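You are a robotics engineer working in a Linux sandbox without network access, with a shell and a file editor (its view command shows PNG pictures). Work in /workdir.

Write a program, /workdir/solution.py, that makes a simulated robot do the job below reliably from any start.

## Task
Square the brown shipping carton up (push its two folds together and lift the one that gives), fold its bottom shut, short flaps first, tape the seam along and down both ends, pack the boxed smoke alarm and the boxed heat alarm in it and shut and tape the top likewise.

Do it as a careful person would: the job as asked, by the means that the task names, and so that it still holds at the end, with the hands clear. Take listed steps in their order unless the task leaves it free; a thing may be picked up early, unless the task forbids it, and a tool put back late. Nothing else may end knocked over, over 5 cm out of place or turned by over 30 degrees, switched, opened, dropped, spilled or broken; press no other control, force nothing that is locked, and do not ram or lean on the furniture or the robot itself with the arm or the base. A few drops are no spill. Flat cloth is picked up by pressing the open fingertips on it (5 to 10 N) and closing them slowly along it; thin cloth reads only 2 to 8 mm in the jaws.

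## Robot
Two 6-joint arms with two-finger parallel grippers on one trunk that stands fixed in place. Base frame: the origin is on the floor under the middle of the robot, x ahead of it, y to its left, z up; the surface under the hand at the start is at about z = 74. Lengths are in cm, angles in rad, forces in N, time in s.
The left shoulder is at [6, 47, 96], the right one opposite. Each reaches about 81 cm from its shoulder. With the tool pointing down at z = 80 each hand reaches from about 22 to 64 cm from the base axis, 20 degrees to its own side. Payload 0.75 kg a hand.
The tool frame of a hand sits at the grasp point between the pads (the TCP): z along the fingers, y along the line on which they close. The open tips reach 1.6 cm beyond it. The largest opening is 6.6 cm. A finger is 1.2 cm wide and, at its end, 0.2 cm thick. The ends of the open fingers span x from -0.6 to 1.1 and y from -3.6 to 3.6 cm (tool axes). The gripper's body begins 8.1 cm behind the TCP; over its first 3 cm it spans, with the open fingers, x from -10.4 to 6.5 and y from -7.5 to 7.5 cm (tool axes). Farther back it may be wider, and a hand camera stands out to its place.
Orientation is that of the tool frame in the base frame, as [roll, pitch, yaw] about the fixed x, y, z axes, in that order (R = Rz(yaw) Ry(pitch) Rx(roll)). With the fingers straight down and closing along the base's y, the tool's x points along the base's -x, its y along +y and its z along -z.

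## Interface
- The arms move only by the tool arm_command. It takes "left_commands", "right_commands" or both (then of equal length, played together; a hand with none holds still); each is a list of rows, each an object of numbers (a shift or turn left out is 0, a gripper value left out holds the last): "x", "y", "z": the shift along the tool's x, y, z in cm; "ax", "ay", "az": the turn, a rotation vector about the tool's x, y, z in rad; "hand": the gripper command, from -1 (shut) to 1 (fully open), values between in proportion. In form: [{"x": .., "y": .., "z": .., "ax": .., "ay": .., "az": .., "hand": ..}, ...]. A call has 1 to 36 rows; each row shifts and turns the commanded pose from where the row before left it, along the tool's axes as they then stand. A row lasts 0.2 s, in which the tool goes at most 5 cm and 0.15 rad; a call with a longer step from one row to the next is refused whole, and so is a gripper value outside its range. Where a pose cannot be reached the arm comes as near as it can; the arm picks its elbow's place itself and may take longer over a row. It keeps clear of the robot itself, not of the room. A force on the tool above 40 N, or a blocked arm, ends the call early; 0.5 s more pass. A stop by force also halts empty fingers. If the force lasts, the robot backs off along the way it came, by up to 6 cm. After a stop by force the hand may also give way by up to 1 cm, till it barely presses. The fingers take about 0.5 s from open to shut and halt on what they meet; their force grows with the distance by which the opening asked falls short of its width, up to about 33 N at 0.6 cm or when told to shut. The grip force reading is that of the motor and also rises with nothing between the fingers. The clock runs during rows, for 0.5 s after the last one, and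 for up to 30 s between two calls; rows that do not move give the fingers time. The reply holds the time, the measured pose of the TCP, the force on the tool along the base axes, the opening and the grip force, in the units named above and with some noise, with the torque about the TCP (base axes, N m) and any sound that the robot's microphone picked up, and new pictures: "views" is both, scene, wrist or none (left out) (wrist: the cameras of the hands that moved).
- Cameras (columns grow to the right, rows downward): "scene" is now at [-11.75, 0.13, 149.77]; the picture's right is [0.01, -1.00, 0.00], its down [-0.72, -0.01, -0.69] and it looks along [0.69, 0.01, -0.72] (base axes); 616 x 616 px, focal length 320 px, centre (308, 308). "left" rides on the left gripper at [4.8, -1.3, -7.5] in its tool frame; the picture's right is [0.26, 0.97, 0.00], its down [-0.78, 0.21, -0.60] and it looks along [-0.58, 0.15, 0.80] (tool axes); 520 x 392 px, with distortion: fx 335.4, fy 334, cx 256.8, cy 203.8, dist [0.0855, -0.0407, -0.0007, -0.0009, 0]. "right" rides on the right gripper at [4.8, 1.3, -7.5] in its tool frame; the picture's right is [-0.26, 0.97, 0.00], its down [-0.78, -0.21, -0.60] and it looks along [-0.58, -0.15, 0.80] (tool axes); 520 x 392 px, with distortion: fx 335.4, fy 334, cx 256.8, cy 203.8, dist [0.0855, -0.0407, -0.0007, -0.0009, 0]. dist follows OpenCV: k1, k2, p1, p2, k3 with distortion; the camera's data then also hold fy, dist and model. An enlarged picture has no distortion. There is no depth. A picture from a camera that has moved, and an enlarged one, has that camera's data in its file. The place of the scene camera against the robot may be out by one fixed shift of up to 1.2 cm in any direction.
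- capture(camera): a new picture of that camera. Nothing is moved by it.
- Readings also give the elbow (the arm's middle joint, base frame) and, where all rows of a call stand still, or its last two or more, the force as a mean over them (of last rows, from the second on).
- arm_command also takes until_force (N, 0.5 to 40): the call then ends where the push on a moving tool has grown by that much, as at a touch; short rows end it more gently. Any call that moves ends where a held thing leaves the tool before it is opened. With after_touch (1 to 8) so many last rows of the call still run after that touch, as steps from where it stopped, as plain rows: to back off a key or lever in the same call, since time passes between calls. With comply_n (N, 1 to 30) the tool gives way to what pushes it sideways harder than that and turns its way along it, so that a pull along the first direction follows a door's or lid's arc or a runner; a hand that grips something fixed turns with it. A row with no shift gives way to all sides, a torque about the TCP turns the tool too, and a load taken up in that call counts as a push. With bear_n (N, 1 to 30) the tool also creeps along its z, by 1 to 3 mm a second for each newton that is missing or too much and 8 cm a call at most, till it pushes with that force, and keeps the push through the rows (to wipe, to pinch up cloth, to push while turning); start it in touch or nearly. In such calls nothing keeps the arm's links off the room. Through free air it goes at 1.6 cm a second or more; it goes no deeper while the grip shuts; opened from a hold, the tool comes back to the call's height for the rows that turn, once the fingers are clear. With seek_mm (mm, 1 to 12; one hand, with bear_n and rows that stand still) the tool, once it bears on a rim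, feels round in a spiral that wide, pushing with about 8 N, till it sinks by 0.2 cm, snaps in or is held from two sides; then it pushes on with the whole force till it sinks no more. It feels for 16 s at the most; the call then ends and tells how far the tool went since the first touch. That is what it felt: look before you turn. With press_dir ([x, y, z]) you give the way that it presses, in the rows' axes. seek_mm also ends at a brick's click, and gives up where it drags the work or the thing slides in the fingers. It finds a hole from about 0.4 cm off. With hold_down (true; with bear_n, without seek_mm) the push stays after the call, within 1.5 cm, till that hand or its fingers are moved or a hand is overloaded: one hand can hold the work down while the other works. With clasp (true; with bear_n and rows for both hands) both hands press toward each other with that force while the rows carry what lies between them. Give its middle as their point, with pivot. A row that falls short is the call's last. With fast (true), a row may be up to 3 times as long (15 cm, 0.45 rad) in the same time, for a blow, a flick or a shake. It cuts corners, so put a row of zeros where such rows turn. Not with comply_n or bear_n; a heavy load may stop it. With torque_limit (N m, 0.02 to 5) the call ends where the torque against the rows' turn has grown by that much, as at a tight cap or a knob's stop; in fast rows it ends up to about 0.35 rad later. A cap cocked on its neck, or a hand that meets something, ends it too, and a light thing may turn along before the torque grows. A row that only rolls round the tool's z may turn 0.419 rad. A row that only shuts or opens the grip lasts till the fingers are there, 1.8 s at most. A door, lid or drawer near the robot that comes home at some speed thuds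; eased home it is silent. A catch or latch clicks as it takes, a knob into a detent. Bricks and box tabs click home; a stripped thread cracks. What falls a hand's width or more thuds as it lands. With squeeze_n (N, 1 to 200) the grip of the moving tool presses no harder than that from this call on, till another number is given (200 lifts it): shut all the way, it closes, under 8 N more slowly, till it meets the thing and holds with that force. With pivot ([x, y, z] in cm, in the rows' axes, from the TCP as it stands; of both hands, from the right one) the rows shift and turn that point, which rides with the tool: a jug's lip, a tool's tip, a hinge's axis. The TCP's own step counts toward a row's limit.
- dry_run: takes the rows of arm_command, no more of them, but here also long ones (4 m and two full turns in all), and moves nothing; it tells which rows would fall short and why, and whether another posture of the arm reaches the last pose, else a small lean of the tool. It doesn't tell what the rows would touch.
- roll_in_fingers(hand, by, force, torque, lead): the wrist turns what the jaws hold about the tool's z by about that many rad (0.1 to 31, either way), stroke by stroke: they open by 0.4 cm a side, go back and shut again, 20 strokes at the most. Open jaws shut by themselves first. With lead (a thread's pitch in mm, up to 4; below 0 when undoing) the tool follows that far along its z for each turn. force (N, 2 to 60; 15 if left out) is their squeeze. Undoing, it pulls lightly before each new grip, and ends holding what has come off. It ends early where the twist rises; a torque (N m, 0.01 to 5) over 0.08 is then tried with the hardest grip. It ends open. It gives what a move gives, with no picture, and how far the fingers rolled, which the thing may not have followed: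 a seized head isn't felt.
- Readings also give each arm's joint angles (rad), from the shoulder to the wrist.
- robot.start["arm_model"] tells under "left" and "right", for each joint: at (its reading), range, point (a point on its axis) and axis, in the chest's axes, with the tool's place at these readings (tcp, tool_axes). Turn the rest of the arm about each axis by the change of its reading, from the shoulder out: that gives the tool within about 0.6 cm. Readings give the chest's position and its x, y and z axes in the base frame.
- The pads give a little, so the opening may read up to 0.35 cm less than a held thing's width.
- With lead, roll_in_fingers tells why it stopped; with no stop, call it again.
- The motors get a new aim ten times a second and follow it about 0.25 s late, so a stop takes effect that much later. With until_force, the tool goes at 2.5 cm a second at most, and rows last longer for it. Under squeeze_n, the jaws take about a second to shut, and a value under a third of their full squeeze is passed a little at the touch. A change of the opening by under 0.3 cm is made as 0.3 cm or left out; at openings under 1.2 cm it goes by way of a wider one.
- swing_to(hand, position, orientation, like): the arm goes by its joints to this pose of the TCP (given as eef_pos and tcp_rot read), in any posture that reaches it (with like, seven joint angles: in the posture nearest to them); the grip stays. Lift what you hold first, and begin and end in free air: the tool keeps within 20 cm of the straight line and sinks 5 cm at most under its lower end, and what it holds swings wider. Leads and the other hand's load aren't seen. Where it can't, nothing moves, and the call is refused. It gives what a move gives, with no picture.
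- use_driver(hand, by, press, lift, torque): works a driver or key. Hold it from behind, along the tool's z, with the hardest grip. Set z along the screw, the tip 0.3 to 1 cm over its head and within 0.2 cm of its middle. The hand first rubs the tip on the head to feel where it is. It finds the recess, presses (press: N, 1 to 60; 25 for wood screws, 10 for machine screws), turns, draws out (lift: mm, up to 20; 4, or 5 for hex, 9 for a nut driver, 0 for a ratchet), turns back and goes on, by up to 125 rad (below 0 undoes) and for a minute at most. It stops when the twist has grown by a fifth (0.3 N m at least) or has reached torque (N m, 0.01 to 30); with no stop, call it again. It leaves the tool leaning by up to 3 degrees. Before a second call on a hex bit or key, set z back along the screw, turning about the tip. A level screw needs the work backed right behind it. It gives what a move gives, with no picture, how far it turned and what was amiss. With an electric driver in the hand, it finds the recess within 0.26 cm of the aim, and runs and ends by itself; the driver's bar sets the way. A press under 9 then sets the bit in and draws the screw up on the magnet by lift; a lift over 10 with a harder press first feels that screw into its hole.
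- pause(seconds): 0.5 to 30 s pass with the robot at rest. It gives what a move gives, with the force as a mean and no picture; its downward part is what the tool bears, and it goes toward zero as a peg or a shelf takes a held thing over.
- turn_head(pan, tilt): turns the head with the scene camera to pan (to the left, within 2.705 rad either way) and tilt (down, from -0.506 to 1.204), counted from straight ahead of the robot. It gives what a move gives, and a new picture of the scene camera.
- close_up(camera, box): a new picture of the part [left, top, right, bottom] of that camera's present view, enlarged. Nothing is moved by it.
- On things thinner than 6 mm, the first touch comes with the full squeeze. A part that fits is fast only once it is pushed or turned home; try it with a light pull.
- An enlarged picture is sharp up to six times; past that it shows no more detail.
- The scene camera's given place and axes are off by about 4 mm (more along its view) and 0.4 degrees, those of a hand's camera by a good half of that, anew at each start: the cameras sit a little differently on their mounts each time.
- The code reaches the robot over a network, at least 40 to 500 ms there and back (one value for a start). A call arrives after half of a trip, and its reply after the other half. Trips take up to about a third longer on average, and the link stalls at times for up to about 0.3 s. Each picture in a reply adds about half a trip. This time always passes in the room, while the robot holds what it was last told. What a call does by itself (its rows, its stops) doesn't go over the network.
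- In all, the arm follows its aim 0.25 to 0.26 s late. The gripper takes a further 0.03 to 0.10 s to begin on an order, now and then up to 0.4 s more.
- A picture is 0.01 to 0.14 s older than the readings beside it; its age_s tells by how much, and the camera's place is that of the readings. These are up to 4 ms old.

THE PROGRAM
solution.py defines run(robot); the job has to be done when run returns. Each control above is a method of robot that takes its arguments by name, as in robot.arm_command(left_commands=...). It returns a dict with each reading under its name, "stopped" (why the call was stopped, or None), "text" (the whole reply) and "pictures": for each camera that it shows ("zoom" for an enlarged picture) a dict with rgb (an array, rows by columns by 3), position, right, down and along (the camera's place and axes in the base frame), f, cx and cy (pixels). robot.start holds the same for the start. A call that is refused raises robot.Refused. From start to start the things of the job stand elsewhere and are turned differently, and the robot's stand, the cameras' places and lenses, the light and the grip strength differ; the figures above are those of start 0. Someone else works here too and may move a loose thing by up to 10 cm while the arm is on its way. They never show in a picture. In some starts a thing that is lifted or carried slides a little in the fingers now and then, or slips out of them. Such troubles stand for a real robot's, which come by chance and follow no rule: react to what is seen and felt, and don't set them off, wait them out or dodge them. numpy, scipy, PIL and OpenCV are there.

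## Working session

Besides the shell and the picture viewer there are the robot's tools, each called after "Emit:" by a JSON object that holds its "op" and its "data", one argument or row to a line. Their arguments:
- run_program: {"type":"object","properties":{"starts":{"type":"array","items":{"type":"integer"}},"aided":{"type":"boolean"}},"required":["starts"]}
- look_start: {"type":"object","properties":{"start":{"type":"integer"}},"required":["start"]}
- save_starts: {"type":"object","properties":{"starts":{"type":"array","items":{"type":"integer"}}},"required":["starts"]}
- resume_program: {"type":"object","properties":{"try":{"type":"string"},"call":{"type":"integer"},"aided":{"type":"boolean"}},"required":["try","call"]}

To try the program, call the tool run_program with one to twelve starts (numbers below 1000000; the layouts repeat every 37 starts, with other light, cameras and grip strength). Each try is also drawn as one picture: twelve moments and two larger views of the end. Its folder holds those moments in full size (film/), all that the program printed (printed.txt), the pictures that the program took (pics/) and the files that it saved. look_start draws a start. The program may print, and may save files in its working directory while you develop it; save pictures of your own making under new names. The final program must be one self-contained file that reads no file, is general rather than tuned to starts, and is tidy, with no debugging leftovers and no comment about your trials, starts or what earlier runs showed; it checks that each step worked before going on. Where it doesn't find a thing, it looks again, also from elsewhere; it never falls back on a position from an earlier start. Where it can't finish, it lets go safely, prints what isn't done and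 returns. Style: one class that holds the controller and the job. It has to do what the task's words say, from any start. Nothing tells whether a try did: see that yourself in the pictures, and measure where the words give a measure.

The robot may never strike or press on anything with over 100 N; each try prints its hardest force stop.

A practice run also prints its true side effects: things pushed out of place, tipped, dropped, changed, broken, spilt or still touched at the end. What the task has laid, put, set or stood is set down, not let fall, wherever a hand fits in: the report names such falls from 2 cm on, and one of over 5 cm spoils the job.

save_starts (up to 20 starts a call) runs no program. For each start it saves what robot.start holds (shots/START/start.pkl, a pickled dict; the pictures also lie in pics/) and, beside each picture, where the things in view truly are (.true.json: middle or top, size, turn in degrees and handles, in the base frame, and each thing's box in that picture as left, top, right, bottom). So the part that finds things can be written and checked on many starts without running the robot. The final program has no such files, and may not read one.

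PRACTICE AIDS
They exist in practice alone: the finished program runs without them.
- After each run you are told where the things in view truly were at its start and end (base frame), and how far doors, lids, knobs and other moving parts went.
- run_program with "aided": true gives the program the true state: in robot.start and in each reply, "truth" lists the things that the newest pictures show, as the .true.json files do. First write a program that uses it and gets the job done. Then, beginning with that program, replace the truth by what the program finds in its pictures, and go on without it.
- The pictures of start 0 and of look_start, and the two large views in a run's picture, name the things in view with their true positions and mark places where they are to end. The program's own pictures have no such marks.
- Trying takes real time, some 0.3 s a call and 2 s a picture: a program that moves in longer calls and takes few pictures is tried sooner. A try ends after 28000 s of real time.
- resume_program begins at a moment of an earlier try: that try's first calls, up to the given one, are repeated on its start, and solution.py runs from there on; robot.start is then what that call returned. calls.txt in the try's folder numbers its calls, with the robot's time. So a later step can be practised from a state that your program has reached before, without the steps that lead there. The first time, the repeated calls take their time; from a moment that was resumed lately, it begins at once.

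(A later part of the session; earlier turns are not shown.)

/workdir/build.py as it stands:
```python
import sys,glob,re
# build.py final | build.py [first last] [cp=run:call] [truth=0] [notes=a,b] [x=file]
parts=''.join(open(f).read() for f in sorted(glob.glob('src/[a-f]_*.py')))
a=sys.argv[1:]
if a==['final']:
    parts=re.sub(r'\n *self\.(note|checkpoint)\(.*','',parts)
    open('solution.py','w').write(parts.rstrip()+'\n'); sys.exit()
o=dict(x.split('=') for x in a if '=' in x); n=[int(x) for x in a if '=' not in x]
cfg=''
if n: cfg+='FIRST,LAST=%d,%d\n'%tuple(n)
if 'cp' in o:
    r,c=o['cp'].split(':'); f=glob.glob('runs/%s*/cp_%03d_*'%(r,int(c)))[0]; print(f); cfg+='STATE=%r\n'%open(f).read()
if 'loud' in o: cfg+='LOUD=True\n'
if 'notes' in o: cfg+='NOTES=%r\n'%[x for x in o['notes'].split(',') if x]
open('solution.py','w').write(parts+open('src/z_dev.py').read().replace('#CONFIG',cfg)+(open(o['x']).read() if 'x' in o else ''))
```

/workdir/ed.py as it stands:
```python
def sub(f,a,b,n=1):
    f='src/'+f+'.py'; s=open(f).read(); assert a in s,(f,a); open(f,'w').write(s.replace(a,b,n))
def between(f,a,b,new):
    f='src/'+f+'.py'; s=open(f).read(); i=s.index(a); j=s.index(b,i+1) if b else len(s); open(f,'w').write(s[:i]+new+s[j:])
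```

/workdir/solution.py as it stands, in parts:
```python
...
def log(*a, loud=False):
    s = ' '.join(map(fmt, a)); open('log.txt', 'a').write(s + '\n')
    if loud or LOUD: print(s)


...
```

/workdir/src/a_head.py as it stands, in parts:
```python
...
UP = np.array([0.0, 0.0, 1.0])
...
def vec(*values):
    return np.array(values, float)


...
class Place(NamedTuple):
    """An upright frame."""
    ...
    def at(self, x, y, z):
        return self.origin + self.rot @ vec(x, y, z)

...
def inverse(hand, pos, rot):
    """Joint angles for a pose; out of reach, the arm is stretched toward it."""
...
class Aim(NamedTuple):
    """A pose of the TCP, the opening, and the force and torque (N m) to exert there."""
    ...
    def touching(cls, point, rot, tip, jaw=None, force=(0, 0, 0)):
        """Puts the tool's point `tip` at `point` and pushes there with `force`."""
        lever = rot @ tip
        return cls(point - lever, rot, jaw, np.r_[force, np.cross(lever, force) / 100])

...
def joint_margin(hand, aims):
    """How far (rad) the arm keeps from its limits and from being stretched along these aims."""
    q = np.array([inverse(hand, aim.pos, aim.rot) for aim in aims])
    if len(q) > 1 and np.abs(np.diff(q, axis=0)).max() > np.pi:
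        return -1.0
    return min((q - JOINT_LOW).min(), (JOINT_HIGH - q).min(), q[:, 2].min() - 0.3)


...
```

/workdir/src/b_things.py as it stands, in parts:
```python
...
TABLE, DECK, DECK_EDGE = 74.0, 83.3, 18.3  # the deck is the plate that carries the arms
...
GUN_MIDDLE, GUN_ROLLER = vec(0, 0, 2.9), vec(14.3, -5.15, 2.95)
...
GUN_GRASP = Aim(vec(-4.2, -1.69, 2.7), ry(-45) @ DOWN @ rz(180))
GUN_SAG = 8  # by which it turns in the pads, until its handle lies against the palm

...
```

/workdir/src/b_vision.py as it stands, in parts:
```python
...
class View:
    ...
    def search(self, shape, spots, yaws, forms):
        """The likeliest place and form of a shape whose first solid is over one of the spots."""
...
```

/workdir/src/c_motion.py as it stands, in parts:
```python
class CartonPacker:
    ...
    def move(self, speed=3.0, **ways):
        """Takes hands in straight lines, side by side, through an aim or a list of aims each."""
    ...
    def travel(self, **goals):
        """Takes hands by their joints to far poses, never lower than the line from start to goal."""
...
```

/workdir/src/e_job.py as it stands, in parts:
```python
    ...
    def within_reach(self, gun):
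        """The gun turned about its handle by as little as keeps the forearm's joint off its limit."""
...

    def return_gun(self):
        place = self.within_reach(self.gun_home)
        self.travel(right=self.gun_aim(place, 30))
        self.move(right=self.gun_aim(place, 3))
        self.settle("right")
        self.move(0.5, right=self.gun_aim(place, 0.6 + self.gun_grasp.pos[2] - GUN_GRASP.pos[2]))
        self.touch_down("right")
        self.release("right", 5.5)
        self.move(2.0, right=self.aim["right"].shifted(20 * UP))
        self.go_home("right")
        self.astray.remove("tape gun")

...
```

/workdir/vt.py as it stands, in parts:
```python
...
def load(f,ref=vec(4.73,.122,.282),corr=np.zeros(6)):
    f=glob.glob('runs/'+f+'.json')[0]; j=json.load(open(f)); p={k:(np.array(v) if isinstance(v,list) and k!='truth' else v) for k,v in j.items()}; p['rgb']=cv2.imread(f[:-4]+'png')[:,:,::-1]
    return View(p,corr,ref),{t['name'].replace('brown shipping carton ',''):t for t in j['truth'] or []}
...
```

View /workdir/runs/133_start90/film.png

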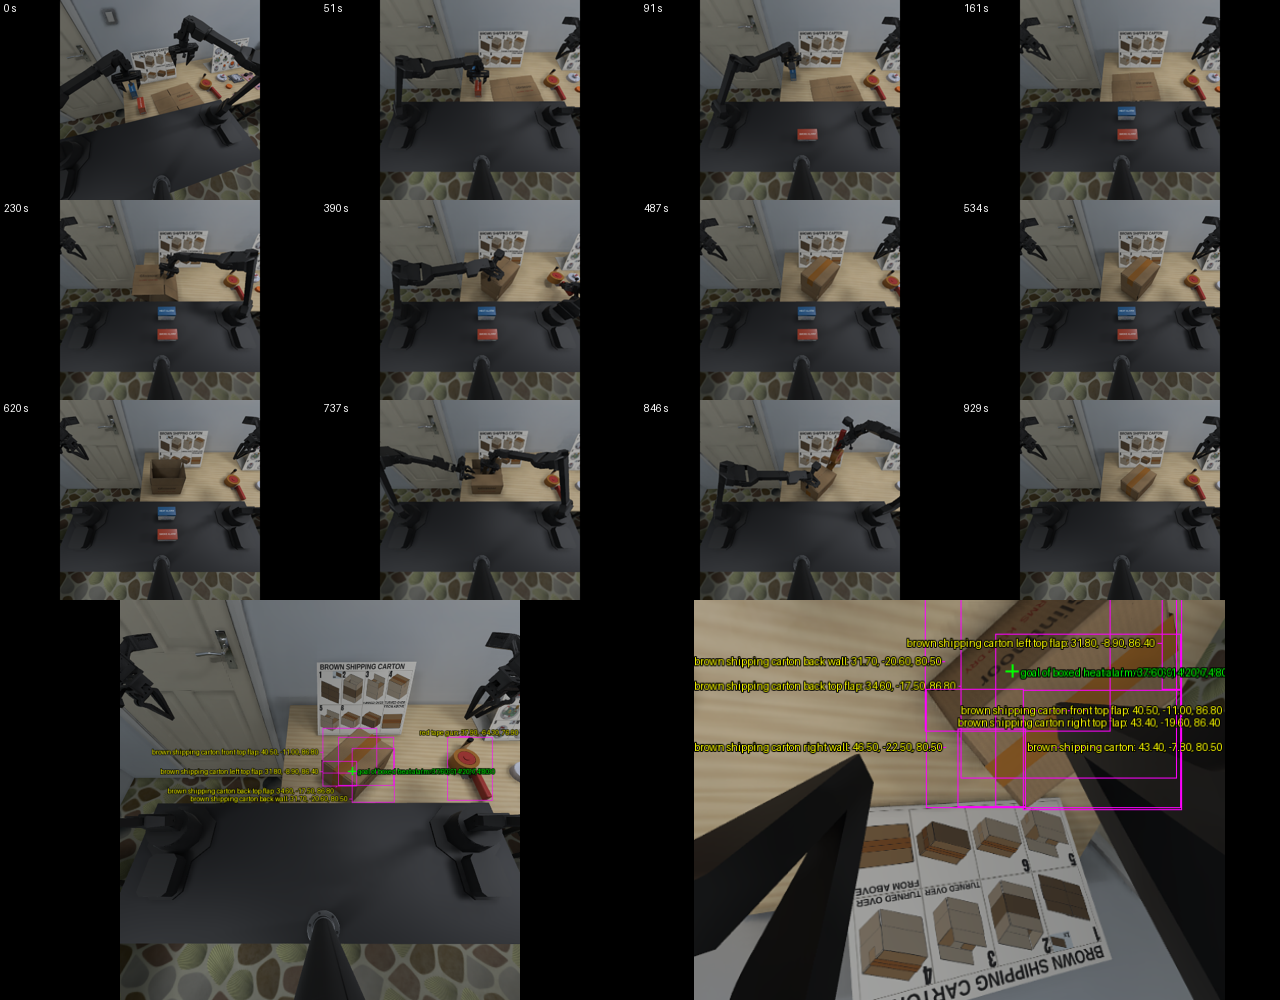

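```bash
cd /workdir; cat > sl.py <<'E'
import glob,re,sys
for f in sorted(glob.glob('runs/*/log.txt')):
    if int(f[5:8])<88: continue
    L=open(f).read().split('\n')
    for i,l in enumerate(L):
        if ' retry ' in l and ('slip' in l or 'slid' in l or 'missed what' in l):
            b=[x for x in L[:i] if 'seen tape gun' in x][-1:]; a=[x for x in L[i:] if 'seen tape gun' in x or 'fallen' in x][:2]
            prev=[x[:60] for x in L[max(0,i-5):i] if 'TEXT' not in x and 'HEARD' not in x][-1:]
            t=[x[:32] for x in L[max(0,i-3):i] if 'TEXT' in x]
            print(f[5:-8],l.split('|')[0][:70],t,prev, [re.search(r'\(.*?\)',x).group(0) if '(' in x else x for x in b+a] if 'tape' in l else '')
E
python3 sl.py
```

```text
098_start0 227 retry tape a thing slipped out of the fingers thud  ['  TEXT 226 stopped in row 5 (rig'] ['220 roll [15.  6. 30.] [ 0.42 -0.12  0.63]  '] ['(42.5 -53.2 74.0|6)', '(45.0 -58.6 74.0|33)', '(43.0 -53.3 74.0|2)']
102_start1 391 retry tape a thing slipped out of the fingers   ['  TEXT 390 stopped in row 6 (rig'] ['385 still (48.0 -42.5 74.0|13) (47.9 -42.5 74.0|13) 149.20 1'] ['(48.0 -42.5 74.0|13)', '(47.3 -43.3 74.0|12)', '(47.9 -42.7 74.0|13)']
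102_start11 55 retry park_boxes a thing slipped out of the fingers   ['  TEXT 54 stopped in row 6 (left'] ['51 still (53.4 8.8 74.0|32) (53.5 8.9 74.0|32) 36.28 36.61 0'] 
106_start17 252 retry tape a thing slipped out of the fingers   ['  TEXT 251 stopped in row 9 (rig'] ['245 roll [15.5  6.  30. ] [ 0.28 -0.55  0.2 ]  '] ['(42.6 -53.3 74.0|5)', '(43.8 -60.3 74.0|31)', '(42.6 -52.9 74.0|6)']
106_start23 332 retry pack_box a thing slipped out of the fingers   ['  TEXT 331 stopped in row 7 (rig'] ['328 still (-2.0 -0.4 83.3|91) (-2.0 -0.4 83.3|91) 24.37 24.3'] 
106_start23 349 retry pack_box the right hand missed what it was to take   [] ['346 still (-5.8 -0.4 83.3|90) (-5.8 -0.4 83.3|90) 10.50 10.6'] 
106_start23 365 retry pack_box the right hand missed what it was to take   [] ['362 still (-5.8 -0.4 83.3|90) (-5.8 -0.4 83.3|90) 10.55 10.6'] 
116_start25 38 retry park_boxes a thing slipped out of the fingers   ['  TEXT 37 stopped in row 5 (left'] ['34 still (30.5 15.0 74.0|120) (30.5 15.1 74.0|120) 35.25 35.'] 
116_start25 263 retry tape a thing slipped out of the fingers thud  ['  TEXT 262 stopped in row 5 (rig'] ['256 roll [15.5  6.  30. ] [ 0.11 -0.39 -0.58]  '] ['(42.8 -53.5 74.0|5)', '(45.8 -64.8 74.0|52)', '(43.2 -53.7 74.0|5)']
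116_start32 373 retry pack_box the right hand missed what it was to take   [] ['370 still (-6.0 -3.2 83.3|89) (-6.0 -3.2 83.3|89) 12.82 12.9'] 
116_start33 443 retry tape a thing slipped out of the fingers   ['  TEXT 442 stopped in row 4 (rig'] ['437 still (42.9 -52.8 74.0|2) (43.0 -52.7 74.0|2) 146.83 147'] ['(42.9 -52.8 74.0|2)', '(39.8 -56.2 74.0|-5)', '(43.5 -52.9 74.0|2)']
121_start37 40 retry park_boxes a thing slipped out of the fingers   ['  TEXT 39 stopped in row 6 (left'] ['37 q arrival 0.04 [-0.02  0.   -0.04]  '] 
121_start37 242 retry tape the tape gun has slid in the fingers   [] ['241 gun held [ 0.09 -1.69  3.43] [ 0.   -4.86  0.  ] 0.49  '] ['(42.3 -53.1 74.0|6)', '(42.4 -53.4 74.0|1)', '(43.0 -53.4 74.0|2)']
121_start37 285 retry tape the tape gun has slid in the fingers   [] ['284 gun held [-0.3  -1.69  2.91] [ 0.   -5.32 -0.  ] 0.46  '] ['(42.4 -53.4 74.0|1)', '(43.0 -53.4 74.0|2)', '(43.1 -53.0 74.0|1)']
121_start37 335 retry tape the tape gun has slid in the fingers   [] ['334 gun held [-0.02 -1.69  2.92] [ 0.   -9.26  0.  ] 0.46  '] ['(43.0 -53.4 74.0|2)', '(43.1 -53.0 74.0|1)', '(42.9 -53.2 74.0|1)']
121_start37 373 retry tape the tape gun has slid in the fingers   [] ['372 gun held [ 0.05 -1.69  3.1 ] [ 0.   -3.18 -0.  ] 0.49  '] ['(43.1 -53.0 74.0|1)', '(42.9 -53.2 74.0|1)']
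121_start39 262 retry tape the tape gun has slid in the fingers   [] ['261 gun held [-0.39 -1.69  2.53] [ 0.   -7.63 -0.  ] 0.46  '] ['(48.3 -58.1 74.0|6)', '(49.1 -58.6 74.0|1)', '(48.9 -58.5 74.0|0)']
121_start39 302 retry tape the tape gun has slid in the fingers   [] ['301 gun held [-0.24 -1.69  2.75] [ 0.   -7.47 -0.  ] 0.47  '] ['(49.1 -58.6 74.0|1)', '(48.9 -58.5 74.0|0)', '(49.1 -58.7 74.0|0)']
121_start39 352 retry tape the tape gun has slid in the fingers   [] ['351 gun held [-0.28 -1.69  2.89] [ 0.   -6.38  0.  ] 0.48  '] ['(48.9 -58.5 74.0|0)', '(49.1 -58.7 74.0|0)', '(49.1 -58.2 74.0|1)']
121_start39 394 retry tape the tape gun has slid in the fingers   [] ['393 gun held [-0.21 -1.69  2.78] [ 0.  -6.2 -0. ] 0.47  '] ['(49.1 -58.7 74.0|0)', '(49.1 -58.2 74.0|1)']
121_start41 222 retry tape the tape gun has slid in the fingers   [] ['221 gun held [-4.4  -1.69  3.55] [  0.  -13.8   0. ] 0.70  '] ['(46.8 -58.7 74.0|5)', '(46.9 -58.5 74.0|8)', '(47.0 -58.5 74.0|8)']
121_start43 534 retry tape a thing slipped out of the fingers thud  ['  TEXT 533 stopped in row 6 (rig'] ['527 roll [16.6  6.  30. ] [ 0.39 -0.29  0.36]  '] ['(42.8 -53.6 74.0|4)', '(38.6 -59.9 74.0|46)', '(38.6 -59.9 74.0|45)']
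121_start48 428 retry tape a thing slipped out of the fingers   ['  TEXT 427 stopped in row 4 (rig'] ['422 q arrival 0.55 [0.44 0.33 0.04]  '] ['(47.6 -53.8 74.0|3)', '(46.4 -58.1 74.0|19)', '(47.1 -53.9 74.0|3)']
128_start61 246 retry tape a thing slipped out of the fingers   ['  TEXT 245 stopped in row 9 (rig'] ['239 roll [16.1  6.  30. ] [ 0.06 -0.1   0.24]  '] ['(46.8 -58.5 74.0|5)', '(46.6 -58.5 74.0|27)', '(46.6 -58.8 74.0|7)']
128_start63 62 retry park_boxes a thing slipped out of the fingers   ['  TEXT 61 stopped in row 7 (left'] ['59 q arrival 0.11 [0.11 0.02 0.  ]  '] 
128_start64 430 retry tape the tape gun has slid in the fingers   [] ['429 gun held [-4.9  -1.69  4.85] [  0.   -22.07  -0.  ] 0.62'] ['(43.2 -63.9 74.0|3)', '(41.9 -63.5 74.0|3)', '(42.8 -63.8 74.0|3)']
133_start90 257 retry tape a thing slipped out of the fingers thud  ['  TEXT 256 stopped in row 5 (rig'] ['251 roll [15.4  6.  30. ] [ 0.24 -0.21  0.27]  '] ['(37.1 -63.9 74.0|5)', '(35.6 -80.9 74.0|396)', '(35.5 -80.5 74.0|5)']
```

```bash
cd /workdir; cat > k13.py <<'E'
exec(''.join(open(f).read() for f in ['src/a_head.py','src/b_things.py']))
np.set_printoptions(precision=2,suppress=True,linewidth=170)
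import glob,json
def gun_aim(place, height=0.0):
    return Aim.touching(place.at(*GUN_MIDDLE) + height * UP, place.rot @ GUN_GRASP.rot,(GUN_MIDDLE - GUN_GRASP.pos) @ GUN_GRASP.rot)
for yaw in (5,11,17,25):
  print('yaw',yaw)
  for y in (-38,-40,-42,-44,-49,-54,-64):
    print(y,*['| %5.2f q4 %5.2f %5.2f'%(joint_margin('right',[gun_aim(Place(vec(x,y,74),yaw),h) for h in (4,12,20,30)]),*[inverse('right',*gun_aim(Place(vec(x,y,74),yaw),h)[:2])[3] for h in (4,30)]) for x in (38,40,43,47)])
homes={}
for f in glob.glob('runs/1[0-3]*/log.txt'):
    m=re.search(r'seen tape gun \((\S+) (\S+)',open(f).read())
    if m: homes.setdefault((round((float(m[1])-2.4)/5)*5+2.4,round((float(m[2])+3.8)/5)*5-3.8),set()).add(int(f.split('start')[1].split('/')[0])%37)
for k in sorted(homes): print(k,sorted(homes[k]))
E
python3 k13.py; python3 - <<'E'
import glob,json
out={}
for f in glob.glob('/workdir/runs/1*/g*.json')+glob.glob('/workdir/shots/*/*.true.json'):
    try: j=json.load(open(f))
    except: continue
    T=j.get('truth') if isinstance(j,dict) else j
    if isinstance(j,dict) and T is None: T=j.get('things')
    s=int(f.split('start')[1].split('/')[0])%37 if 'runs' in f else int(f.split('/')[3])%37
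    for t in T or []:
        if 'leaflet' in t['name'] and s not in out: out[s]=t
for s in sorted(out): print(s,out[s]['centre'],out[s].get('yaw'),out[s].get('size'))
E
```

```text
yaw 5
-38 |  0.13 q4 -2.79 -0.31 |  0.11 q4 -2.82 -0.28 |  0.09 q4 -2.86 -0.23 |  0.05 q4 -2.89 -0.19
-40 |  0.06 q4 -2.94 -0.18 |  0.06 q4 -2.97 -0.15 |  0.05 q4 -3.00 -0.12 |  0.02 q4 -3.03 -0.09
-42 | -0.05 q4 -3.10 -0.04 | -0.06 q4 -3.12 -0.02 | -0.08 q4 -3.14 -0.00 | -0.07 q4  3.12  0.02
-44 |  0.03 q4  3.02  0.11 |  0.04 q4  3.02  0.11 |  0.04 q4  3.01  0.12 |  0.03 q4  2.99  0.12
-49 |  0.22 q4  2.62  0.43 |  0.20 q4  2.64  0.41 |  0.17 q4  2.66  0.39 |  0.14 q4  2.65  0.36
-54 |  0.35 q4  2.26  0.63 |  0.35 q4  2.30  0.60 |  0.30 q4  2.33  0.57 |  0.25 q4  2.33  0.53
-64 |  0.57 q4  1.71  0.77 |  0.54 q4  1.74  0.76 |  0.51 q4  1.77  0.74 |  0.45 q4  1.78  0.71
yaw 11
-38 | -0.01 q4 -3.06 -0.07 | -0.04 q4 -3.09 -0.04 | -0.08 q4 -3.14 -0.01 | -0.04 q4  3.10  0.04
-40 | -0.01 q4  3.07  0.07 |  0.01 q4  3.04  0.09 |  0.04 q4  3.01  0.11 |  0.03 q4  2.96  0.14
-42 |  0.07 q4  2.91  0.21 |  0.08 q4  2.90  0.22 |  0.08 q4  2.87  0.23 |  0.07 q4  2.83  0.24
-44 |  0.15 q4  2.75  0.34 |  0.15 q4  2.75  0.34 |  0.14 q4  2.73  0.33 |  0.12 q4  2.70  0.33
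-49 |  0.30 q4  2.37  0.58 |  0.31 q4  2.39  0.56 |  0.28 q4  2.40  0.54 |  0.24 q4  2.38  0.52
-54 |  0.40 q4  2.03  0.71 |  0.45 q4  2.06  0.69 |  0.41 q4  2.09  0.67 |  0.36 q4  2.08  0.64
-64 |  0.62 q4  1.54  0.79 |  0.59 q4  1.56  0.79 |  0.56 q4  1.59  0.77 |  0.51 q4  1.60  0.75
yaw 17
-38 |  0.06 q4  2.95  0.17 |  0.07 q4  2.92  0.19 |  0.08 q4  2.87  0.22 |  0.08 q4  2.80  0.25
-40 |  0.13 q4  2.80  0.30 |  0.13 q4  2.78  0.31 |  0.13 q4  2.74  0.33 |  0.12 q4  2.67  0.34
-42 |  0.21 q4  2.64  0.42 |  0.20 q4  2.63  0.42 |  0.19 q4  2.60  0.42 |  0.17 q4  2.55  0.42
-44 |  0.28 q4  2.49  0.51 |  0.27 q4  2.49  0.51 |  0.25 q4  2.47  0.50 |  0.22 q4  2.42  0.49
-49 |  0.35 q4  2.13  0.68 |  0.41 q4  2.15  0.66 |  0.38 q4  2.15  0.65 |  0.35 q4  2.13  0.63
-54 |  0.46 q4  1.82  0.76 |  0.51 q4  1.85  0.75 |  0.50 q4  1.87  0.73 |  0.46 q4  1.86  0.71
-64 |  0.67 q4  1.39  0.80 |  0.65 q4  1.41  0.80 |  0.62 q4  1.43  0.79 |  0.58 q4  1.44  0.78
yaw 25
-38 |  0.22 q4  2.60  0.44 |  0.22 q4  2.57  0.46 |  0.22 q4  2.51  0.47 |  0.21 q4  2.42  0.49
-40 |  0.30 q4  2.45  0.53 |  0.29 q4  2.43  0.54 |  0.28 q4  2.39  0.54 |  0.26 q4  2.31  0.55
-42 |  0.33 q4  2.31  0.61 |  0.35 q4  2.29  0.60 |  0.33 q4  2.26  0.60 |  0.31 q4  2.19  0.60
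-44 |  0.35 q4  2.17  0.66 |  0.41 q4  2.16  0.66 |  0.39 q4  2.14  0.65 |  0.36 q4  2.08  0.64
-49 |  0.43 q4  1.85  0.75 |  0.49 q4  1.86  0.75 |  0.52 q4  1.86  0.74 |  0.48 q4  1.83  0.72
-54 |  0.54 q4  1.58  0.79 |  0.60 q4  1.60  0.79 |  0.58 q4  1.62  0.78 |  0.54 q4  1.61  0.77
-64 |  0.74 q4  1.22  0.80 |  0.73 q4  1.24  0.80 |  0.71 q4  1.26  0.80 |  0.68 q4  1.27  0.79
(37.4, -63.8) [16]
(42.4, -63.8) [5, 20, 23, 27, 34]
(42.4, -58.8) [30]
(42.4, -53.8) [0, 3, 6, 8, 15, 17, 19, 25, 32, 33]
(42.4, -48.8) [28, 31, 35]
(42.4, -43.8) [13]
(47.4, -63.8) [14, 29]
(47.4, -58.8) [2, 4, 21, 24]
(47.4, -53.8) [10, 11, 36]
(47.4, -48.8) [7, 9, 18, 22, 26]
(47.4, -43.8) [1, 12]
0 [76.9, -19.0, 87.3] -90.0 [42.0, 19.3, 26.5]
1 [75.5, -21.3, 87.3] -88.0 [42.0, 19.3, 26.5]
2 [73.4, -24.6, 87.3] -106.0 [42.0, 19.3, 26.5]
3 [69.8, -7.0, 87.3] -77.0 [42.0, 19.3, 26.5]
4 [81.9, -24.0, 87.3] -90.0 [42.0, 19.3, 26.5]
5 [72.3, -32.0, 87.3] -100.0 [42.0, 19.3, 26.5]
6 [65.9, -23.1, 87.3] -88.0 [42.0, 19.3, 26.5]
7 [78.8, -14.6, 87.3] -82.0 [42.0, 19.3, 26.5]
8 [71.0, -19.4, 87.3] -94.0 [42.0, 19.3, 26.5]
9 [79.8, -12.5, 87.3] -88.0 [42.0, 19.3, 26.5]
10 [78.2, -20.3, 87.3] -93.0 [42.0, 19.3, 26.5]
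11 [77.5, -13.1, 87.3] -90.0 [42.0, 19.3, 26.5]
12 [74.9, -8.7, 87.3] -100.0 [42.0, 19.3, 26.5]
13 [74.7, -10.7, 87.3] -87.0 [42.0, 19.3, 26.5]
14 [74.8, -26.7, 87.3] -99.0 [42.0, 19.3, 26.5]
15 [72.9, -21.8, 87.3] -92.0 [42.0, 19.3, 26.5]
16 [70.1, -18.9, 87.3] -90.0 [42.0, 19.3, 26.5]
17 [74.8, -20.0, 87.3] -88.0 [42.0, 19.3, 26.5]
18 [81.9, -14.0, 87.3] -90.0 [42.0, 19.3, 26.5]
19 [69.6, -18.1, 87.3] -82.0 [42.0, 19.3, 26.5]
20 [72.4, -42.0, 87.3] -99.0 [42.0, 19.3, 26.5]
21 [78.4, -35.4, 87.3] -93.0 [42.0, 19.3, 26.5]
22 [76.0, -11.6, 87.3] -79.0 [42.0, 19.3, 26.5]
23 [73.7, -15.4, 87.3] -91.0 [42.0, 19.3, 26.5]
24 [77.8, -34.3, 87.3] -87.0 [42.0, 19.3, 26.5]
25 [75.5, -16.6, 87.3] -85.0 [42.0, 19.3, 26.5]
26 [77.4, -2.6, 87.3] -86.0 [42.0, 19.3, 26.5]
27 [71.1, -38.1, 87.3] -87.0 [42.0, 19.3, 26.5]
28 [70.3, -2.2, 87.3] -74.0 [42.0, 19.3, 26.5]
29 [78.5, -39.4, 87.3] -90.0 [42.0, 19.3, 26.5]
30 [67.8, -17.9, 87.3] -94.0 [42.0, 19.3, 26.5]
31 [76.9, -14.0, 87.3] -90.0 [42.0, 19.3, 26.5]
32 [72.0, -21.6, 87.3] -76.0 [42.0, 19.3, 26.5]
33 [76.9, -19.0, 87.3] -90.0 [42.0, 19.3, 26.5]
34 [72.8, -20.3, 87.3] -77.0 [42.0, 19.3, 26.5]
35 [73.0, -7.0, 87.3] -85.0 [42.0, 19.3, 26.5]
36 [80.1, -26.3, 87.3] -90.0 [42.0, 19.3, 26.5]
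```

```bash
cd /workdir; cat > p2.py <<'E'
import sys; sys.path.insert(0,'/workdir')
from ed import *
sub('b_things','''GUN_SAG = 8''','''GUN_LANE = Place(vec(38, -43, TABLE), 22)  # free table beside the carton, where the gun can do no harm if it falls
GUN_SAG = 8''')
sub('e_job','''    def return_gun(self):
        place = self.within_reach(self.gun_home)
        self.travel(right=self.gun_aim(place, 30))
        self.move(right=self.gun_aim(place, 3))
''','''    def return_gun(self):
        """Lowers the gun well away from the other things, if the wrist allows, and carries it low to its place."""
        place = self.within_reach(self.gun_home)
        lane = GUN_LANE if joint_margin("right", [self.gun_aim(low, 5) for low in (GUN_LANE, place)]) > 0 else place
        self.travel(right=self.gun_aim(lane, 30))
        self.move(2.5, right=[self.gun_aim(lane, 5), self.gun_aim(place, 5), self.gun_aim(place, 3)])
''')
E
python3 p2.py; python3 build.py notes=x
```

```text
(no output)
```

Emit:
{"op": "run_program", "data": {
  "starts": [90,25,43,93,94,95,96,97,98,99,100,101],
  "aided": true
}}

```text
start 90: the program ran to its end; ended at 998 s after 540 calls; force stops 0; side effects: none; picture: runs/134_start90/film.png
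truly, at the start (base frame, cm): brown shipping carton middle [31.1, -21.2, 74.2], turned -83.0 degrees; boxed smoke alarm middle [31.4, 2.4, 79.2], turned -2.0 degrees; brown shipping carton inside top [25.5, -22.0, 82.8], turned -83.0 degrees; boxed heat alarm middle [49.2, 7.4, 79.2], turned -175.0 degrees; brown shipping carton left wall middle [30.7, -17.7, 74.9], turned to 2.0 degrees (shut 90.0, open 0.0); brown shipping carton left top flap middle [40.8, -16.4, 74.9], turned to 0.0 degrees (shut 90.0, open 0.0); brown shipping carton left bottom flap middle [20.5, -19.1, 74.9], turned to 0.0 degrees (shut 90.0, open 0.0); brown shipping carton back wall middle [33.3, -38.1, 75.2], turned to 178.0 degrees (shut 90.0, open 0.0); brown shipping carton front top flap middle [41.7, -19.8, 74.2], turned to 0.0 degrees (shut 90.0, open 0.0); brown shipping carton back top flap middle [43.9, -36.7, 75.2], turned to 0.0 degrees (shut 90.0, open 0.0); brown shipping carton back bottom flap middle [22.8, -39.4, 75.2], turned to 0.0 degrees (shut 90.0, open 0.0)
truly, at the end (base frame, cm): brown shipping carton middle [43.6, -7.5, 80.5], turned -41.0 degrees; boxed smoke alarm middle [41.7, -17.6, 79.9], turned -45.0 degrees; brown shipping carton inside top [37.9, -14.0, 74.8], turned -41.0 degrees; boxed heat alarm middle [33.7, -10.3, 79.9], turned -43.0 degrees; brown shipping carton back top flap middle [35.1, -17.4, 86.8], turned to 90.2 degrees (shut 90.0, open 0.0); brown shipping carton right top flap middle [43.9, -19.2, 86.4], turned to 90.0 degrees (shut 90.0, open 0.0); brown shipping carton back wall middle [32.3, -20.7, 80.5], turned to 90.4 degrees (shut 90.0, open 0.0); brown shipping carton right wall middle [47.1, -22.1, 80.5], turned to 89.6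 degrees (shut 90.0, open 0.0); brown shipping carton front top flap middle [40.8, -10.7, 86.8], turned to 90.3 degrees (shut 90.0, open 0.0); brown shipping carton left top flap middle [32.0, -8.9, 86.4], turned to 90.0 degrees (shut 90.0, open 0.0); red tape gun middle [38.2, -63.9, 76.9], turned 3.0 degrees
truly, parts that move: brown shipping carton left wall turns from 90 (shut) to 0 (open) degrees: 2 at the start, 2 to 135 on the way, 89.6 at the end; brown shipping carton left top flap turns from 90 (shut) to 0 (open) degrees: 0 at the start, 0 to 97.8 on the way, 90 at the end; brown shipping carton left bottom flap turns from 90 (shut) to 0 (open) degrees: 0 at the start, 0 to 101 on the way, 89.7 at the end; brown shipping carton back wall turns from 90 (shut) to 0 (open) degrees: 178 at the start, 45 to 178 on the way, 90.4 at the end; brown shipping carton front top flap turns from 90 (shut) to 0 (open) degrees: 0 at the start, -9.6 to 90.3 on the way, 90.3 at the end; brown shipping carton back top flap turns from 90 (shut) to 0 (open) degrees: 0 at the start, -7.3 to 90.3 on the way, 90.2 at the end; brown shipping carton back bottom flap turns from 90 (shut) to 0 (open) degrees: 0 at the start, -5 to 90.3 on the way, 90 at the end; brown shipping carton front bottom flap turns from 90 (shut) to 0 (open) degrees: 0 at the start, -3.2 to 90.3 on the way, 90 at the end
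255 retry tape a thing slipped out of the fingers  | (37.6 -14.2 88.9|49) wall - B 90 90 90 90 T - - 1 -
  TEXT 257 right hand out of reach, approached as far as the arm can: row 1 (row 1: the arm would meet the robot's body; 
266 fallen tape gun (36.6 -43.6 74.0|60) 0.25 0.94  
  TEXT 281 right hand out of reach, approached as far as the arm can: row 15 (row 15: the arm would meet the robot's body
282 retry tape a pose was out of reach  | (37.6 -14.2 88.9|49) wall - B - 90 90 - T - - 1 -
  TEXT 513 right hand out of reach, approached as far as the arm can: row 15 (row 15: the arm would meet the robot's body
514 retry tape a pose was out of reach  | (38.0 -14.1 80.5|49) wall - B - - - 90 T - 90 - 90
540 end  | (38.0 -14.1 80.5|49) wall - B - - - 90 T 90 90 90 90

start 25: the program ran to its end; ended at 906 s after 476 calls; force stops 0; side effects: none; picture: runs/134_start25/film.png
truly, at the start (base frame, cm): brown shipping carton middle [34.1, -13.3, 74.2], turned -92.0 degrees; boxed smoke alarm middle [30.5, 14.9, 79.2], turned 122.0 degrees; brown shipping carton inside top [28.4, -13.1, 82.8], turned -92.0 degrees; boxed heat alarm middle [49.0, 9.8, 79.2], turned 40.0 degrees; brown shipping carton left wall middle [34.3, -9.8, 74.9], turned to 2.0 degrees (shut 90.0, open 0.0); brown shipping carton front top flap middle [44.8, -13.7, 74.2], turned to 0.0 degrees (shut 90.0, open 0.0); brown shipping carton left top flap middle [44.5, -10.2, 74.9], turned to 0.0 degrees (shut 90.0, open 0.0); brown shipping carton back wall middle [33.5, -30.3, 75.2], turned to 178.0 degrees (shut 90.0, open 0.0); brown shipping carton back top flap middle [44.2, -30.7, 75.2], turned to 0.0 degrees (shut 90.0, open 0.0); brown shipping carton left bottom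 flap middle [24.0, -9.4, 74.9], turned to 0.0 degrees (shut 90.0, open 0.0); brown shipping carton front bottom flap middle [23.5, -12.9, 74.2], turned to 0.0 degrees (shut 90.0, open 0.0); brown shipping carton back bottom flap middle [22.9, -29.9, 75.2], turned to 0.0 degrees (shut 90.0, open 0.0); carton leaflet middle [75.5, -16.6, 87.3], turned -85.0 degrees; red tape gun middle [42.4, -53.8, 76.9], turned 5.0 degrees
truly, at the end (base frame, cm): brown shipping carton middle [43.5, -8.1, 80.5], turned -42.0 degrees; boxed smoke alarm middle [41.7, -18.2, 79.9], turned 138.0 degrees; boxed heat alarm middle [33.6, -10.4, 79.9], turned 138.0 degrees; brown shipping carton back top flap middle [34.9, -17.8, 86.8], turned to 90.2 degrees (shut 90.0, open 0.0); brown shipping carton right top flap middle [43.6, -19.8, 86.4], turned to 90.0 degrees (shut 90.0, open 0.0); brown shipping carton back wall middle [32.0, -21.1, 80.5], turned to 90.1 degrees (shut 90.0, open 0.0); brown shipping carton front top flap middle [40.7, -11.3, 86.8], turned to 90.2 degrees (shut 90.0, open 0.0); brown shipping carton right wall middle [46.9, -22.7, 80.5], turned to 89.9 degrees (shut 90.0, open 0.0); brown shipping carton left top flap middle [31.9, -9.3, 86.4], turned to 90.0 degrees (shut 90.0, open 0.0); red tape gun middle [43.4, -54.2, 76.9], turned 3.0 degrees
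truly, parts that move: brown shipping carton left wall turns from 90 (shut) to 0 (open) degrees: 2 at the start, 2 to 134.8 on the way, 89.9 at the end; brown shipping carton front top flap turns from 90 (shut) to 0 (open) degrees: 0 at the start, -8 to 90.3 on the way, 90.2 at the end; brown shipping carton left top flap turns from 90 (shut) to 0 (open) degrees: 0 at the start, 0 to 97.9 on the way, 90 at the end; brown shipping carton back wall turns from 90 (shut) to 0 (open) degrees: 178 at the start, 45.2 to 178 on the way, 90.1 at the end; brown shipping carton back top flap turns from 90 (shut) to 0 (open) degrees: 0 at the start, -7.1 to 90.3 on the way, 90.2 at the end; brown shipping carton left bottom flap turns from 90 (shut) to 0 (open) degrees: 0 at the start, 0 to 102.8 on the way, 89.7 at the end; brown shipping carton front bottom flap turns from 90 (shut) to 0 (open) degrees: 0 at the start, -3.2 to 90.3 on the way, 90 at the end; brown shipping carton back bottom flap turns from 90 (shut) to 0 (open) degrees: 0 at the start, -4.8 to 90.3 on the way, 90 at the end
476 end  | (37.8 -14.6 80.5|48) wall - B - - - - T 90 90 90 90

start 43: the program ran to its end; ended at 926 s after 465 calls; force stops 0; side effects: none; picture: runs/134_start43/film.png
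truly, at the start (base frame, cm): brown shipping carton middle [36.6, -9.8, 74.2], turned -82.0 degrees; boxed smoke alarm middle [34.6, 13.0, 79.2], turned -4.0 degrees; brown shipping carton inside top [30.9, -10.6, 82.8], turned -82.0 degrees; boxed heat alarm middle [49.8, 16.8, 79.2], turned -153.0 degrees; brown shipping carton left wall middle [36.1, -6.4, 74.9], turned to 2.0 degrees (shut 90.0, open 0.0); brown shipping carton left bottom flap middle [25.9, -7.8, 74.9], turned to 0.0 degrees (shut 90.0, open 0.0); brown shipping carton front bottom flap middle [26.0, -11.3, 74.2], turned to 0.0 degrees (shut 90.0, open 0.0); brown shipping carton left top flap middle [46.2, -4.9, 74.9], turned to 0.0 degrees (shut 90.0, open 0.0); brown shipping carton back bottom flap middle [28.4, -28.2, 75.2], turned to 0.0 degrees (shut 90.0, open 0.0); brown shipping carton front top flap middle [47.1, -8.3, 74.2], turned to 0.0 degrees (shut 90.0, open 0.0); brown shipping carton back wall middle [39.0, -26.7, 75.2], turned to 178.0 degrees (shut 90.0, open 0.0); brown shipping carton back top flap middle [49.5, -25.1, 75.2], turned to 0.0 degrees (shut 90.0, open 0.0)
truly, at the end (base frame, cm): brown shipping carton middle [43.0, -7.5, 80.5], turned -35.0 degrees; boxed smoke alarm middle [42.2, -17.6, 79.9], turned 146.0 degrees; boxed heat alarm middle [32.5, -10.8, 79.9], turned -35.0 degrees; brown shipping carton back top flap middle [35.5, -18.2, 86.8], turned to 89.9 degrees (shut 90.0, open 0.0); brown shipping carton right top flap middle [44.5, -19.1, 86.4], turned to 89.7 degrees (shut 90.0, open 0.0); brown shipping carton back wall middle [33.1, -21.7, 80.5], turned to 90.2 degrees (shut 90.0, open 0.0); brown shipping carton left top flap middle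 [31.6, -10.1, 86.4], turned to 89.7 degrees (shut 90.0, open 0.0); brown shipping carton front top flap middle [40.5, -11.0, 86.8], turned to 90.0 degrees (shut 90.0, open 0.0); red tape gun middle [42.9, -54.2, 76.9], turned 4.0 degrees; brown shipping carton right wall middle [48.0, -21.6, 80.5], turned to 89.8 degrees (shut 90.0, open 0.0)
truly, parts that move: brown shipping carton left wall turns from 90 (shut) to 0 (open) degrees: 2 at the start, 2 to 135 on the way, 89.8 at the end; brown shipping carton left bottom flap turns from 90 (shut) to 0 (open) degrees: 0 at the start, 0 to 100.3 on the way, 89.7 at the end; brown shipping carton front bottom flap turns from 90 (shut) to 0 (open) degrees: 0 at the start, -5.3 to 90.3 on the way, 90 at the end; brown shipping carton left top flap turns from 90 (shut) to 0 (open) degrees: 0 at the start, 0 to 96.5 on the way, 89.7 at the end; brown shipping carton back bottom flap turns from 90 (shut) to 0 (open) degrees: 0 at the start, -5.9 to 90.2 on the way, 90 at the end; brown shipping carton front top flap turns from 90 (shut) to 0 (open) degrees: 0 at the start, -8.6 to 90 on the way, 90 at the end; brown shipping carton back wall turns from 90 (shut) to 0 (open) degrees: 178 at the start, 45 to 178 on the way, 90.2 at the end; brown shipping carton back top flap turns from 90 (shut) to 0 (open) degrees: 0 at the start, -8.6 to 90.3 on the way, 89.9 at the end
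465 end  | (38.0 -14.6 80.5|55) wall - B - - - 90 T 90 90 90 90

start 93: the program ran to its end; ended at 864 s after 489 calls; force stops 0; side effects: none; picture: runs/134_start93/film.png
truly, at the start (base frame, cm): boxed smoke alarm middle [38.1, 12.5, 79.2], turned 178.0 degrees; brown shipping carton inside top [33.9, -9.4, 82.8], turned -92.0 degrees; boxed heat alarm middle [60.7, 11.9, 79.2], turned 23.0 degrees; brown shipping carton front bottom flap middle [29.0, -9.2, 74.2], turned to 0.0 degrees (shut 90.0, open 0.0); brown shipping carton left bottom flap middle [29.5, -5.7, 74.9], turned to 0.0 degrees (shut 90.0, open 0.0); brown shipping carton back bottom flap middle [28.3, -26.2, 75.2], turned to 0.0 degrees (shut 90.0, open 0.0); brown shipping carton left wall middle [39.8, -6.1, 74.9], turned to 2.0 degrees (shut 90.0, open 0.0); brown shipping carton back wall middle [38.9, -26.6, 75.2], turned to 178.0 degrees (shut 90.0, open 0.0); brown shipping carton left top flap middle [50.0, -6.5, 74.9], turned to 0.0 degrees (shut 90.0, open 0.0); brown shipping carton front top flap middle [50.2, -10.1, 74.2], turned to 0.0 degrees (shut 90.0, open 0.0); brown shipping carton back top flap middle [49.5, -27.0, 75.2], turned to 0.0 degrees (shut 90.0, open 0.0); carton leaflet middle [69.6, -18.1, 87.3], turned -82.0 degrees
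truly, at the end (base frame, cm): brown shipping carton middle [44.0, -7.8, 80.5], turned -39.0 degrees; brown shipping carton back top flap middle [35.9, -18.0, 86.8], turned to 90.0 degrees (shut 90.0, open 0.0); brown shipping carton right top flap middle [44.7, -19.5, 86.4], turned to 89.7 degrees (shut 90.0, open 0.0); brown shipping carton back wall middle [33.2, -21.4, 80.5], turned to 90.2 degrees (shut 90.0, open 0.0); brown shipping carton left top flap middle [32.5, -9.7, 86.4], turned to 89.7 degrees (shut 90.0, open 0.0); brown shipping carton front top flap middle [41.3, -11.2, 86.8], turned to 90.0 degrees (shut 90.0, open 0.0); brown shipping carton right wall middle [48.1, -22.2, 80.5], turned to 89.8 degrees (shut 90.0, open 0.0); red tape gun middle [43.1, -53.9, 76.9], turned 3.0 degrees
truly, parts that move: brown shipping carton front bottom flap turns from 90 (shut) to 0 (open) degrees: 0 at the start, -5.3 to 90.3 on the way, 90 at the end; brown shipping carton left bottom flap turns from 90 (shut) to 0 (open) degrees: 0 at the start, 0 to 100.3 on the way, 89.7 at the end; brown shipping carton back bottom flap turns from 90 (shut) to 0 (open) degrees: 0 at the start, -4.8 to 90.3 on the way, 90 at the end; brown shipping carton left wall turns from 90 (shut) to 0 (open) degrees: 2 at the start, 2 to 135 on the way, 89.8 at the end; brown shipping carton back wall turns from 90 (shut) to 0 (open) degrees: 178 at the start, 45 to 178 on the way, 90.2 at the end; brown shipping carton left top flap turns from 90 (shut) to 0 (open) degrees: 0 at the start, 0 to 97.3 on the way, 89.7 at the end; brown shipping carton front top flap turns from 90 (shut) to 0 (open) degrees: 0 at the start, -9 to 90 on the way, 90 at the end; brown shipping carton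 back top flap turns from 90 (shut) to 0 (open) degrees: 0 at the start, -8.1 to 90.3 on the way, 90 at the end
199 retry tape a thing slipped out of the fingers  | (37.8 -14.8 88.9|49) wall 90 B 90 - 89 89 T 0 - 1 0
217 fallen tape gun (41.3 -53.2 74.0|26) 0.27 0.92  
489 end  | (38.6 -14.6 80.5|51) wall - B - - - 90 T 90 90 90 90

start 94: the program ran to its end; ended at 867 s after 487 calls; force stops 0; side effects: none; picture: runs/134_start94/film.png
truly, at the start (base frame, cm): boxed smoke alarm middle [39.4, 6.1, 79.2], turned 48.0 degrees; brown shipping carton inside top [40.2, -20.3, 82.8], turned -98.0 degrees; boxed heat alarm middle [57.9, 4.8, 79.2], turned 152.0 degrees; brown shipping carton back wall middle [43.5, -37.9, 75.2], turned to 178.0 degrees (shut 90.0, open 0.0); brown shipping carton back bottom flap middle [33.0, -36.5, 75.2], turned to 0.0 degrees (shut 90.0, open 0.0); brown shipping carton back top flap middle [54.0, -39.4, 75.2], turned to 0.0 degrees (shut 90.0, open 0.0); brown shipping carton left wall middle [46.3, -17.6, 74.9], turned to 2.0 degrees (shut 90.0, open 0.0); brown shipping carton front bottom flap middle [35.3, -19.6, 74.2], turned to 0.0 degrees (shut 90.0, open 0.0); brown shipping carton left bottom flap middle [36.2, -16.2, 74.9], turned to 0.0 degrees (shut 90.0, open 0.0); brown shipping carton front top flap middle [56.4, -22.6, 74.2], turned to 0.0 degrees (shut 90.0, open 0.0); brown shipping carton left top flap middle [56.5, -19.0, 74.9], turned to 0.0 degrees (shut 90.0, open 0.0); carton leaflet middle [72.4, -42.0, 87.3], turned -99.0 degrees; red tape gun middle [42.4, -63.8, 76.9], turned 5.0 degrees
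truly, at the end (base frame, cm): brown shipping carton middle [42.9, -7.8, 80.5], turned -42.0 degrees; brown shipping carton back top flap middle [34.4, -17.6, 86.8], turned to 90.1 degrees (shut 90.0, open 0.0); brown shipping carton right top flap middle [43.0, -19.6, 86.4], turned to 90.0 degrees (shut 90.0, open 0.0); brown shipping carton back wall middle [31.5, -20.8, 80.5], turned to 90.8 degrees (shut 90.0, open 0.0); brown shipping carton front top flap middle [40.1, -11.0, 86.8], turned to 90.3 degrees (shut 90.0, open 0.0); brown shipping carton right wall middle [46.3, -22.5, 80.5], turned to 89.2 degrees (shut 90.0, open 0.0); brown shipping carton left top flap middle [31.4, -9.0, 86.4], turned to 90.0 degrees (shut 90.0, open 0.0); red tape gun middle [42.9, -63.1, 76.9], turned 7.0 degrees
truly, parts that move: brown shipping carton back wall turns from 90 (shut) to 0 (open) degrees: 178 at the start, 45 to 178 on the way, 90.8 at the end; brown shipping carton back bottom flap turns from 90 (shut) to 0 (open) degrees: 0 at the start, -2.6 to 90.3 on the way, 90 at the end; brown shipping carton back top flap turns from 90 (shut) to 0 (open) degrees: 0 at the start, -7.9 to 90.3 on the way, 90.1 at the end; brown shipping carton left wall turns from 90 (shut) to 0 (open) degrees: 2 at the start, 2 to 135 on the way, 89.2 at the end; brown shipping carton front bottom flap turns from 90 (shut) to 0 (open) degrees: 0 at the start, -5.8 to 90.3 on the way, 90 at the end; brown shipping carton left bottom flap turns from 90 (shut) to 0 (open) degrees: 0 at the start, 0 to 98.2 on the way, 89.8 at the end; brown shipping carton front top flap turns from 90 (shut) to 0 (open) degrees: 0 at the start, -6.5 to 90.3 on the way, 90.3 at the end; brown shipping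 carton left top flap turns from 90 (shut) to 0 (open) degrees: 0 at the start, 0 to 97.9 on the way, 90 at the end
487 end  | (37.2 -14.3 80.5|48) wall - B - - - - T 90 90 90 90

start 95: the program ran to its end; ended at 930 s after 451 calls; force stops 0; side effects: none; picture: runs/134_start95/film.png
truly, at the start (base frame, cm): boxed smoke alarm middle [36.4, 11.9, 79.2], turned 14.0 degrees; brown shipping carton inside top [34.4, -7.6, 82.8], turned -78.0 degrees; boxed heat alarm middle [54.9, 16.3, 79.2], turned 180.0 degrees; brown shipping carton left bottom flap middle [29.3, -5.2, 74.9], turned to 0.0 degrees (shut 90.0, open 0.0); brown shipping carton front bottom flap middle [29.6, -8.7, 74.2], turned to 0.0 degrees (shut 90.0, open 0.0); brown shipping carton left wall middle [39.3, -3.0, 74.9], turned to 2.0 degrees (shut 90.0, open 0.0); brown shipping carton back bottom flap middle [33.2, -25.3, 75.2], turned to 0.0 degrees (shut 90.0, open 0.0); brown shipping carton back wall middle [43.6, -23.1, 75.2], turned to 178.0 degrees (shut 90.0, open 0.0); brown shipping carton left top flap middle [49.3, -0.9, 74.9], turned to 0.0 degrees (shut 90.0, open 0.0); brown shipping carton front top flap middle [50.4, -4.2, 74.2], turned to 0.0 degrees (shut 90.0, open 0.0); brown shipping carton back top flap middle [54.0, -20.8, 75.2], turned to 0.0 degrees (shut 90.0, open 0.0)
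truly, at the end (base frame, cm): brown shipping carton middle [43.2, -8.0, 80.5], turned -41.0 degrees; brown shipping carton back top flap middle [34.9, -18.0, 86.8], turned to 90.1 degrees (shut 90.0, open 0.0); brown shipping carton right top flap middle [43.5, -19.9, 86.4], turned to 90.0 degrees (shut 90.0, open 0.0); brown shipping carton back wall middle [32.0, -21.3, 80.5], turned to 91.2 degrees (shut 90.0, open 0.0); brown shipping carton front top flap middle [40.3, -11.2, 86.8], turned to 90.3 degrees (shut 90.0, open 0.0); brown shipping carton right wall middle [46.8, -22.6, 80.5], turned to 88.8 degrees (shut 90.0, open 0.0); brown shipping carton left top flap middle [31.7, -9.4, 86.4], turned to 90.0 degrees (shut 90.0, open 0.0); red tape gun middle [48.1, -58.8, 76.9], turned 7.0 degrees
truly, parts that move: brown shipping carton left bottom flap turns from 90 (shut) to 0 (open) degrees: 0 at the start, 0 to 108.2 on the way, 89.7 at the end; brown shipping carton front bottom flap turns from 90 (shut) to 0 (open) degrees: 0 at the start, -4.9 to 90.3 on the way, 90 at the end; brown shipping carton left wall turns from 90 (shut) to 0 (open) degrees: 2 at the start, 2 to 135 on the way, 88.8 at the end; brown shipping carton back bottom flap turns from 90 (shut) to 0 (open) degrees: 0 at the start, -2.5 to 90.3 on the way, 90 at the end; brown shipping carton back wall turns from 90 (shut) to 0 (open) degrees: 178 at the start, 45 to 178 on the way, 91.2 at the end; brown shipping carton left top flap turns from 90 (shut) to 0 (open) degrees: 0 at the start, 0 to 98 on the way, 90 at the end; brown shipping carton front top flap turns from 90 (shut) to 0 (open) degrees: 0 at the start, -7.1 to 90.3 on the way, 90.3 at the end; brown shipping carton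 back top flap turns from 90 (shut) to 0 (open) degrees: 0 at the start, -7 to 90.3 on the way, 90.1 at the end
451 end  | (37.6 -14.7 80.5|49) wall - B - - - 90 T 90 90 90 90

start 96: the program ran to its end; ended at 977 s after 493 calls; force stops 0; side effects: none; picture: runs/134_start96/film.png
truly, at the start (base frame, cm): brown shipping carton middle [47.3, -10.0, 74.2], turned -90.0 degrees; boxed smoke alarm middle [32.7, 12.4, 79.2], turned 73.0 degrees; brown shipping carton inside top [41.6, -10.0, 82.8], turned -90.0 degrees; boxed heat alarm middle [47.5, 12.1, 79.2], turned 43.0 degrees; brown shipping carton front bottom flap middle [36.6, -10.0, 74.2], turned to 0.0 degrees (shut 90.0, open 0.0); brown shipping carton left bottom flap middle [37.0, -6.5, 74.9], turned to 0.0 degrees (shut 90.0, open 0.0); brown shipping carton back bottom flap middle [36.7, -27.0, 75.2], turned to 0.0 degrees (shut 90.0, open 0.0); brown shipping carton left wall middle [47.2, -6.4, 74.9], turned to 2.0 degrees (shut 90.0, open 0.0); brown shipping carton back wall middle [47.4, -26.9, 75.2], turned to 178.0 degrees (shut 90.0, open 0.0); brown shipping carton left top flap middle [57.5, -6.4, 74.9], turned to 0.0 degrees (shut 90.0, open 0.0); brown shipping carton front top flap middle [57.9, -9.9, 74.2], turned to 0.0 degrees (shut 90.0, open 0.0); brown shipping carton back top flap middle [58.0, -26.9, 75.2], turned to 0.0 degrees (shut 90.0, open 0.0)
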